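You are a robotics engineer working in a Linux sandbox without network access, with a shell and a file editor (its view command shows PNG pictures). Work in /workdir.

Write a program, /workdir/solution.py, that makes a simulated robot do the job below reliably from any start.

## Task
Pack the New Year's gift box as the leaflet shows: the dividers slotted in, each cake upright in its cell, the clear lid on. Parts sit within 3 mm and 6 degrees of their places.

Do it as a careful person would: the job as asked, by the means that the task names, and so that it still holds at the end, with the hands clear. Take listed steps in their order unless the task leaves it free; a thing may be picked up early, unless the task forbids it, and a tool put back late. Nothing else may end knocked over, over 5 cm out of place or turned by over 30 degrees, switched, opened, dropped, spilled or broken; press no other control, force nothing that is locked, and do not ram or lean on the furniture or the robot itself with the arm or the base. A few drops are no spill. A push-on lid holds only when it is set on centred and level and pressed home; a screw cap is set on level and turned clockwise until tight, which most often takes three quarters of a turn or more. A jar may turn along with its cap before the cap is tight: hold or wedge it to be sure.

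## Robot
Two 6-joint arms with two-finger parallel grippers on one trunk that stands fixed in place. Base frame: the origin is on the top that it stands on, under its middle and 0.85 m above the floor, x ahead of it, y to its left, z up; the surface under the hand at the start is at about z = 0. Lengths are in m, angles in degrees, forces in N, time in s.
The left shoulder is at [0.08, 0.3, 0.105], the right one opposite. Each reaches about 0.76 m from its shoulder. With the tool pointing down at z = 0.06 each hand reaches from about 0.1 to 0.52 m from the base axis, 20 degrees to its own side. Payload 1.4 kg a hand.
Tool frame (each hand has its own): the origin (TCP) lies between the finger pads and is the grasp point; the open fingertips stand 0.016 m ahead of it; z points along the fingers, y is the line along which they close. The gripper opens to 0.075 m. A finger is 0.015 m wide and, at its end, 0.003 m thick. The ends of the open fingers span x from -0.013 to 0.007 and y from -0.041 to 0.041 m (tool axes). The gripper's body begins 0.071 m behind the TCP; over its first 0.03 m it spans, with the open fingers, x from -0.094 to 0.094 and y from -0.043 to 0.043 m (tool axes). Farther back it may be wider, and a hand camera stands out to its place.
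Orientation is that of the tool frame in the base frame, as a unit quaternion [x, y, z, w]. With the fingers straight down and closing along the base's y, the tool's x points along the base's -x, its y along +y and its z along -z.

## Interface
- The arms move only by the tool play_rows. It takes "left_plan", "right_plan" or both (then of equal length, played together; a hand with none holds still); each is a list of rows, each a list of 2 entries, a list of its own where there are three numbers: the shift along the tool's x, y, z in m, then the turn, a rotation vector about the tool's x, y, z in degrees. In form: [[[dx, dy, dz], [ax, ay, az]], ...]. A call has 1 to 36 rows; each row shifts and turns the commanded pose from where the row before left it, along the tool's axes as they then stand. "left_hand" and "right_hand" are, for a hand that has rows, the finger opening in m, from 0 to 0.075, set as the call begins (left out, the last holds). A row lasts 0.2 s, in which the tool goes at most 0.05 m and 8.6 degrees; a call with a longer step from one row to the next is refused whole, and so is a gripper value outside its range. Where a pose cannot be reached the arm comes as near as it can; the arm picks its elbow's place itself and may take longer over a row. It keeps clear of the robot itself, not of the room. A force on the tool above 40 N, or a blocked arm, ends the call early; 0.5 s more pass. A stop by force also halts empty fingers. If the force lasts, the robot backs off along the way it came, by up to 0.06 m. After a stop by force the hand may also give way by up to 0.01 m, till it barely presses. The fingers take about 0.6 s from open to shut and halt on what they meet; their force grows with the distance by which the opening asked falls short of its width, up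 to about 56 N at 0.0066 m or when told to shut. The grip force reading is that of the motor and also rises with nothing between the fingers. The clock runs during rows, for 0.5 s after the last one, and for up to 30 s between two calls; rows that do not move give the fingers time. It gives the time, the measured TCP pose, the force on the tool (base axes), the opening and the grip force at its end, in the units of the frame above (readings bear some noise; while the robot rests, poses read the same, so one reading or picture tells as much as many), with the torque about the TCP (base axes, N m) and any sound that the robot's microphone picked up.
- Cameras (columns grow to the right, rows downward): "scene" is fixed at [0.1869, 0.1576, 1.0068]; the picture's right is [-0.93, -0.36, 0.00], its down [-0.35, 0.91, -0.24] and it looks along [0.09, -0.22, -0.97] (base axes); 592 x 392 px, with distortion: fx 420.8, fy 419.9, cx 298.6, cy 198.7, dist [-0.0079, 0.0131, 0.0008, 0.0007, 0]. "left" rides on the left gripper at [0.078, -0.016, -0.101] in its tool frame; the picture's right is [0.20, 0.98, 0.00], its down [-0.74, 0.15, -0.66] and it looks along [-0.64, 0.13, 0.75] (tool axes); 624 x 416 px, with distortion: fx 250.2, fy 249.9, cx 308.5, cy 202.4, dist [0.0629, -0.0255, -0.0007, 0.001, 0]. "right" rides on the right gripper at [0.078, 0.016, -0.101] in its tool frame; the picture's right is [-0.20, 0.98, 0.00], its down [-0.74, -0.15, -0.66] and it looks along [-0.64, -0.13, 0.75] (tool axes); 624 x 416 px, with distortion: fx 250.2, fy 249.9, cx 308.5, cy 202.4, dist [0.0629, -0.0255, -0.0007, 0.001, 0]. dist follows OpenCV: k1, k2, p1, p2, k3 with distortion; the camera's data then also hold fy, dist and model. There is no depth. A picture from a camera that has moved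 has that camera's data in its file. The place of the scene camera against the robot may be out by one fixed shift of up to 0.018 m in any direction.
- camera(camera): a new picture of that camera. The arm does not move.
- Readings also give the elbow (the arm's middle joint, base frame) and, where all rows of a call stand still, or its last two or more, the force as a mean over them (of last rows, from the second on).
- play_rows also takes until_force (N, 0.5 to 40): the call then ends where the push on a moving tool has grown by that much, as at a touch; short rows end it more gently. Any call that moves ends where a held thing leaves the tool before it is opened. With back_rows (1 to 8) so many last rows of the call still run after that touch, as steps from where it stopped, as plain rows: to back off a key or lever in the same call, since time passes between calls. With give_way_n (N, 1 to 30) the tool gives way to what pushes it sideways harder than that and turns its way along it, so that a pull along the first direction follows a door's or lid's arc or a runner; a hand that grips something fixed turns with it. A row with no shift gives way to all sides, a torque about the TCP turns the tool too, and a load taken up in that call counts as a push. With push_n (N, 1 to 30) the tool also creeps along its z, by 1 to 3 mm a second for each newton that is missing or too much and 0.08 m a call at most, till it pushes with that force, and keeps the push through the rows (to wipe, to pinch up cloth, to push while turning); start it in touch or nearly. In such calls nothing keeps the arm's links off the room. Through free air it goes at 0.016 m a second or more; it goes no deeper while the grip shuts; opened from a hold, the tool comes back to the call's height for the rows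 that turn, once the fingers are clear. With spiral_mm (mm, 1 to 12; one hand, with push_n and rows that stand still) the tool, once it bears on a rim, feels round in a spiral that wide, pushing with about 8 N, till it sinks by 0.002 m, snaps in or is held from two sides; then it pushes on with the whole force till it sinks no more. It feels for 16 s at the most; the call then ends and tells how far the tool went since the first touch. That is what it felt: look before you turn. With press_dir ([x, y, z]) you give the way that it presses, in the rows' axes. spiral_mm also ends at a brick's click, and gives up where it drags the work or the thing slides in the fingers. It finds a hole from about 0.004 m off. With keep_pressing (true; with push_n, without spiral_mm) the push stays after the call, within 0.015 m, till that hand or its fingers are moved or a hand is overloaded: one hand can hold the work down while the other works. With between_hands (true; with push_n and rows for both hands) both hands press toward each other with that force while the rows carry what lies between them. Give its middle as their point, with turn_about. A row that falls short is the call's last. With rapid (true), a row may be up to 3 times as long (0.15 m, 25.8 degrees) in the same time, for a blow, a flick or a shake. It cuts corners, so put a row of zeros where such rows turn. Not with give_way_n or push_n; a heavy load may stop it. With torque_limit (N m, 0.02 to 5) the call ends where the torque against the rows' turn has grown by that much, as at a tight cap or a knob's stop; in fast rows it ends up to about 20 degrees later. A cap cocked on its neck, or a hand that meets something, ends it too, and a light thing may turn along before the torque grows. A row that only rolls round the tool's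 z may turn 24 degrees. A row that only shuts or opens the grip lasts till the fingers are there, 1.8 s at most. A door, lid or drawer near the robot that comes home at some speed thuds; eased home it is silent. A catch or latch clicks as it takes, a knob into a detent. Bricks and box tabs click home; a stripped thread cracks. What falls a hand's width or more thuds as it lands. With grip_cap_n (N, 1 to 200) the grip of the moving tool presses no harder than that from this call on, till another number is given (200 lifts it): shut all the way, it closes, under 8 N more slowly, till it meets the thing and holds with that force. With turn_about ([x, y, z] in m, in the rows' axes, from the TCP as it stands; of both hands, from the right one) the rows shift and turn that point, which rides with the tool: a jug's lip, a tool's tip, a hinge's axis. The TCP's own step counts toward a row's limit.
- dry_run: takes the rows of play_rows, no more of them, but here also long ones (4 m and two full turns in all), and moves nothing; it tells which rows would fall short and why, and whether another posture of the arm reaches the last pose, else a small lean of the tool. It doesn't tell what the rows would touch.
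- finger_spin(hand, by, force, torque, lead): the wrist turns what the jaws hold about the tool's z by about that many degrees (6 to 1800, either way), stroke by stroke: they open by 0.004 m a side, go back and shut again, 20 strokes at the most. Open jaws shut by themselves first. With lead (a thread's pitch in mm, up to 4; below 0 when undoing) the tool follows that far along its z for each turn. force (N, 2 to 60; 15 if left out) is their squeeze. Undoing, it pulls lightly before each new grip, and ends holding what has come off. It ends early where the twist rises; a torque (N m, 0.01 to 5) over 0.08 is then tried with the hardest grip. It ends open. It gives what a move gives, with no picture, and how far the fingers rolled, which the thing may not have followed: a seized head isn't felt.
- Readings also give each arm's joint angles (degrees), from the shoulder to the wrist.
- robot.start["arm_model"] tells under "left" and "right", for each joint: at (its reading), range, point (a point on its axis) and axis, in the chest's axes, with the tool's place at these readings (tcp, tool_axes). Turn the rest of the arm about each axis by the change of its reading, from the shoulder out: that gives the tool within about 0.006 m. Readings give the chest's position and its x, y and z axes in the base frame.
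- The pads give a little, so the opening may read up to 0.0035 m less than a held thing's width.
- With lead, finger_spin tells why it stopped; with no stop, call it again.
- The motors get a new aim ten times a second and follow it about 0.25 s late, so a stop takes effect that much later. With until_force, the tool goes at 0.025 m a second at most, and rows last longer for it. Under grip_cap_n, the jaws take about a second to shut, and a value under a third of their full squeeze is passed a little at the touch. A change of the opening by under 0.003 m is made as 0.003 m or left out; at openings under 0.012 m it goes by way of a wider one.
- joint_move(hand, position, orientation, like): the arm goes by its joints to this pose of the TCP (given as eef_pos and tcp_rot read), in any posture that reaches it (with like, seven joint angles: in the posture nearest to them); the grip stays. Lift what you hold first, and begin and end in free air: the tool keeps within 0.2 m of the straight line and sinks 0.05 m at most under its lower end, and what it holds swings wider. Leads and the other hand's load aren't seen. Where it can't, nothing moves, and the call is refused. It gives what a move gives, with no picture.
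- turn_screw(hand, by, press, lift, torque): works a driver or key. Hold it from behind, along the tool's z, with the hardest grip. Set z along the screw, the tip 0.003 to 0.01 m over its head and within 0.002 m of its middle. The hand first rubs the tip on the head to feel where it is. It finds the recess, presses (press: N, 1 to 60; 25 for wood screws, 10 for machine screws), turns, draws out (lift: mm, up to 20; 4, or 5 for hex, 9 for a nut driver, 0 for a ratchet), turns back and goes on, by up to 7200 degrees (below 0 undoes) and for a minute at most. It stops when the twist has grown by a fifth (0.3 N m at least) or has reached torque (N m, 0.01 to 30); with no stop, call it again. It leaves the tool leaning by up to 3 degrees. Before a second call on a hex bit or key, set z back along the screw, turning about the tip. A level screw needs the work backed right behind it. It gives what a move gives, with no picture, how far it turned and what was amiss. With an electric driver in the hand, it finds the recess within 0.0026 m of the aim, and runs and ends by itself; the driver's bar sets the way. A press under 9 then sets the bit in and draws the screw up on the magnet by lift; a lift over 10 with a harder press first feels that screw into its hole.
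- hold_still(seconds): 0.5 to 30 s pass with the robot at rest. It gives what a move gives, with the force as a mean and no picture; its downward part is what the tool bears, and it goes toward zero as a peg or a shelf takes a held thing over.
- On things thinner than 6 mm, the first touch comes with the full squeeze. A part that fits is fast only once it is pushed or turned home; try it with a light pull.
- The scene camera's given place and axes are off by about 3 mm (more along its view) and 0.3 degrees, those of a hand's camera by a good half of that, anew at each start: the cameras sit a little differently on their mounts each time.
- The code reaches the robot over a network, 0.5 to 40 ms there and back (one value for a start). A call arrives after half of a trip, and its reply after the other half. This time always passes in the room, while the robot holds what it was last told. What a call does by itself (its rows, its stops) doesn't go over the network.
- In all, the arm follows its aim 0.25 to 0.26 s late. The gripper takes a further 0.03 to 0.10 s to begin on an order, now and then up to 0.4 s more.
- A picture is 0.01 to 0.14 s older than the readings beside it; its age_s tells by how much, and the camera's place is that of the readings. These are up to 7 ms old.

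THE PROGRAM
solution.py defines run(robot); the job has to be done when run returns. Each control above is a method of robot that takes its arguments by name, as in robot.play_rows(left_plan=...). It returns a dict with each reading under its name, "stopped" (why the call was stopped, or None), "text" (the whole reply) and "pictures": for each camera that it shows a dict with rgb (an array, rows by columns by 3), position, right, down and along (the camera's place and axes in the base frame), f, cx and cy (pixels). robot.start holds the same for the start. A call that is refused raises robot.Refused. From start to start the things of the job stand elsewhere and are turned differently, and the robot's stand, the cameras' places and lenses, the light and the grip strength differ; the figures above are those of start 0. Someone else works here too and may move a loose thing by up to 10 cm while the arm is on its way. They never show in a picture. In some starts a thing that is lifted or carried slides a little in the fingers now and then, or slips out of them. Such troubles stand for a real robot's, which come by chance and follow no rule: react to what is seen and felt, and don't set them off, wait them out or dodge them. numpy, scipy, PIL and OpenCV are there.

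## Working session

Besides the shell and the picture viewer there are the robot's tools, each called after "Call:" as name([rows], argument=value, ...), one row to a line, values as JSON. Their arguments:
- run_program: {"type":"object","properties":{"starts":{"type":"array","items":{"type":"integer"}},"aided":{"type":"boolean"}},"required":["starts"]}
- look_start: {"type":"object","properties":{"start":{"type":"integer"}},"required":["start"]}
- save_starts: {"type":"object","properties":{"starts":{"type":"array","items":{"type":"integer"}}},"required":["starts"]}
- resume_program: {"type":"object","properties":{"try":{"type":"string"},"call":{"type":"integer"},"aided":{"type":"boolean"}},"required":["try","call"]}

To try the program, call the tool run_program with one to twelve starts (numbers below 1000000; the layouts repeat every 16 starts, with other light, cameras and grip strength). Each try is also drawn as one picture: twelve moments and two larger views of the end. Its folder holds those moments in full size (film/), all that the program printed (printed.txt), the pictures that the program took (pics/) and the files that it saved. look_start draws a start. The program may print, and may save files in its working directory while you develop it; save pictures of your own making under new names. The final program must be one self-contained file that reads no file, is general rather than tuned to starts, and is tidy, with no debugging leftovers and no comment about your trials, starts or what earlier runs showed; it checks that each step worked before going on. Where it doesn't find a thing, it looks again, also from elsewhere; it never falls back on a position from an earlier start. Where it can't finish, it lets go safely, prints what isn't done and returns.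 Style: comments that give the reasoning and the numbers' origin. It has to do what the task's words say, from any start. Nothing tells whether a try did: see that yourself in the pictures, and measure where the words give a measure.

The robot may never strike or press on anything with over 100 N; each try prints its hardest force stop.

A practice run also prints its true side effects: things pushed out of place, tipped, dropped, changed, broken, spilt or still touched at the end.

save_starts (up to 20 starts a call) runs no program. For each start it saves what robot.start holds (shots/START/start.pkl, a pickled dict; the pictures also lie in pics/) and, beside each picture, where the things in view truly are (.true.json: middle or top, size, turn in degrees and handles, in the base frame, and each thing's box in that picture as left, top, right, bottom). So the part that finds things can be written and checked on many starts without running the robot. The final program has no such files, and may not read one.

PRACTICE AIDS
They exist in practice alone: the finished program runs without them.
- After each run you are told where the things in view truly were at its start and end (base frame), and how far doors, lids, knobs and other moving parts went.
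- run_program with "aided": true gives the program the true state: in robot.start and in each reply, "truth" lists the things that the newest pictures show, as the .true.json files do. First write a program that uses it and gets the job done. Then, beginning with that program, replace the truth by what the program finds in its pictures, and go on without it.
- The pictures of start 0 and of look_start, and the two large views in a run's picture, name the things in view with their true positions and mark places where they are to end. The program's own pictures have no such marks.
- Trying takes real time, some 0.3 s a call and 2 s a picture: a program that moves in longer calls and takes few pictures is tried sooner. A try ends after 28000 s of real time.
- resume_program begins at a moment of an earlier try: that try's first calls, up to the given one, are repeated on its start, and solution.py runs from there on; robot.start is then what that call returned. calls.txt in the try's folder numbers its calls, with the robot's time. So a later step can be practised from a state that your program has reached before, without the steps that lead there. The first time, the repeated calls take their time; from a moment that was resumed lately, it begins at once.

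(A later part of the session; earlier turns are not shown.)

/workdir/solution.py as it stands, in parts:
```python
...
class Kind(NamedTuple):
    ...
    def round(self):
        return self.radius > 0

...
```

```bash
cd /workdir && cmp solution.py final_v1.py && echo same && wc -l solution.py && ls runs | tail -15 && ls runs/050_start5001 && python - <<'E'
import numpy as np
D={
5001:((296,-90),5,[(312,-21),(281,-158),(322,-110),(273,-71),(277,-113),(268,-26),(324,-154),(317,-66),(297,-91)]),
5002:((291,-104),3,[(310,-36),(274,-170),(316,-123),(267,-81),(271,-127),(266,-38),(319,-170),(312,-79),(292,-103)]),
5003:((289,-86),3,[(307,-19),(271,-153),(313,-106),(266,-66),(269,-109),(263,-23),(315,-151),(310,-62),(288,-85)]),
5004:((261,-152),-7.5,[(292,-89),(231,-216),(280,-177),(242,-126),(236,-171),(248,-82),(273,-219),(284,-134),(261,-153)]),
5005:((264,-143),-7,[(294,-80),(233,-206),(283,-167),(245,-118),(240,-161),(251,-75),(278,-211),(289,-123),(266,-143)]),
5006:((289,-70),7,[(304,-2),(275,-138),(312,-90),(265,-50),(270,-94),(260,-6),(318,-133),(308,-44),(289,-70)]),
5007:((294,-84),4,[(311,-16),(277,-151),(317,-105),(270,-63),(275,-108),(266,-19),(322,-148),(313,-60),(294,-85)]),
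5008:((260,-181),-11,[(293,-121),(226,-241),(276,-207),(242,-156),(234,-199),(250,-111),(268,-250),(284,-165),(260,-182)]),
5009:((262,-146),-6,[(291,-81),(233,-208),(281,-170),(243,-121),(239,-166),(248,-76),(276,-214),(285,-125),(262,-144)]),
5010:((271,-140),-5,[(299,-75),(243,-203),(292,-164),(251,-115),(249,-160),(255,-72),(289,-207),(295,-119),(273,-141)]),
5011:((270,-141),-5,[(296,-77),(242,-205),(289,-165),(250,-117),(247,-162),(254,-73),(286,-210),(293,-121),(270,-141)]),
5012:((294,-103),3,[(312,-36),(276,-170),(317,-123),(272,-82),(274,-126),(269,-38),(320,-168),(314,-79),(294,-103)]),
}
G=np.array([(22,66),(-22,-66)]);P=np.array([(22,-22),(-22,22)]);C=np.array([(22,22),(22,-66),(-22,66),(-22,-22)]);L=np.array([(0,0)])
for s,(c,y,ps) in D.items():
    a=np.radians(y);R=np.array([[np.cos(a),np.sin(a)],[-np.sin(a),np.cos(a)]])
    out=[]
    for p,S in zip(ps,[G,G,P,P,C,C,C,C,L]):
        q=R@(np.array(p)-c); out.append(np.linalg.norm(S-q,axis=1).min())
    print(s,np.round(out,1),'max',round(max(out),1))
E
```

```text
same
1497 solution.py
048_start912306
048_start99047
049_start671208
050_start5001
050_start5002
050_start5003
050_start5004
050_start5005
050_start5006
050_start5007
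050_start5008
050_start5009
050_start5010
050_start5011
050_start5012
calls.txt
film
film.png
pics
printed.txt
solution.py
5001 [1.3 1.2 2.2 1.3 1.3 0.4 0.4 1.  1.4] max 2.2
5002 [1.1 1.9 2.6 2.4 0.8 1.3 2.9 1.9 1.4] max 2.9
5003 [0.5 0.5 1.2 0.8 0.8 1.9 0.6 0.9 1.4] max 1.9
5004 [0.7 1.5 0.3 1.3 0.3 1.7 1.8 1.9 1. ] max 1.9
5005 [0.2 1.1 0.5 0.5 1.3 0.8 0.3 1.  2. ] max 2.0
5006 [1.2 0.3 1.7 1.  0.5 1.5 0.9 1.5 0. ] max 1.7
5007 [0.7 0.5 0.8 0.8 1.5 1.6 1.5 1.5 1. ] max 1.6
5008 [1.3 0.6 1.4 1.  0.6 1.4 1.  2.3 1. ] max 2.3
5009 [1.7 1.4 0.6 1.  1.3 2.3 1.  1.8 2. ] max 2.3
5010 [1.2 0.9 1.  1.2 1.8 0.4 2.  1.  2.2] max 2.2
5011 [1.7 0.4 1.  0.2 1.3 0.4 1.3 0.8 0. ] max 1.7
5012 [0.5 0.5 0.8 1.1 0.8 0.5 0.6 1.2 0. ] max 1.2
```

View /workdir/runs/050_start5002/film.png

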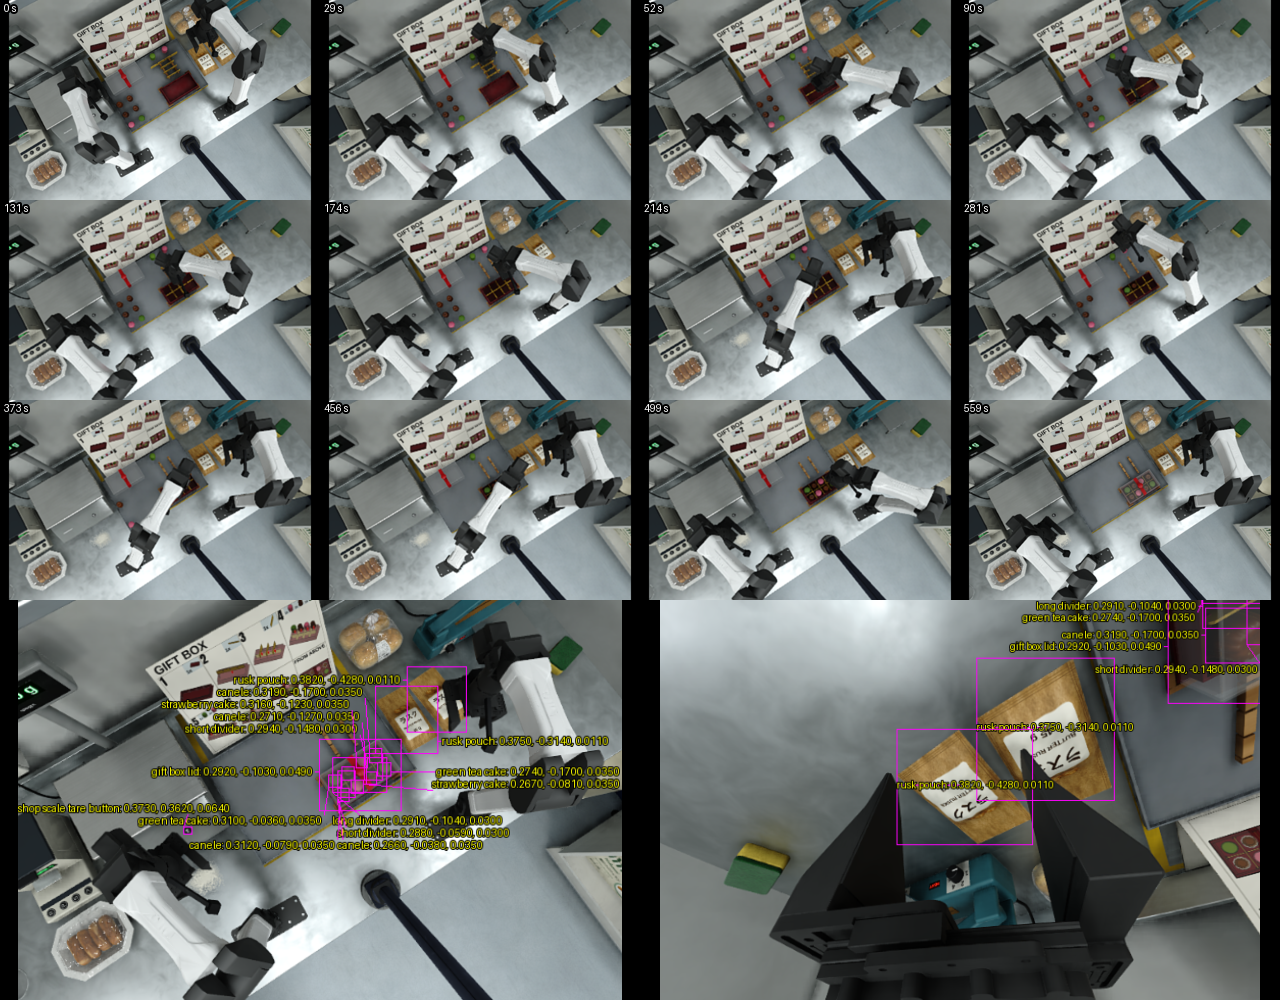

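```bash
cd /workdir && for d in runs/050_*; do echo $d $(wc -l < $d/calls.txt) calls; tail -1 $d/calls.txt | cut -c1-160; cat $d/printed.txt | head -5; cmp $d/solution.py solution.py; done; grep -n -i -E "open\(|pickle|truth|imwrite|np\.save|trial|start [0-9]|earlier run" solution.py
```

```text
runs/050_start5001 463 calls
463 573.2 s play_rows
runs/050_start5002 457 calls
457 559.5 s play_rows
runs/050_start5003 455 calls
455 558.2 s play_rows
runs/050_start5004 462 calls
462 561.2 s play_rows
runs/050_start5005 461 calls
461 568.1 s play_rows
runs/050_start5006 422 calls
422 541.3 s play_rows
runs/050_start5007 452 calls
452 564.7 s play_rows
runs/050_start5008 471 calls
471 559.6 s play_rows
runs/050_start5009 430 calls
430 551.9 s play_rows
runs/050_start5010 503 calls
503 606.2 s play_rows
runs/050_start5011 442 calls
442 543.6 s play_rows
runs/050_start5012 441 calls
441 557.6 s play_rows
```

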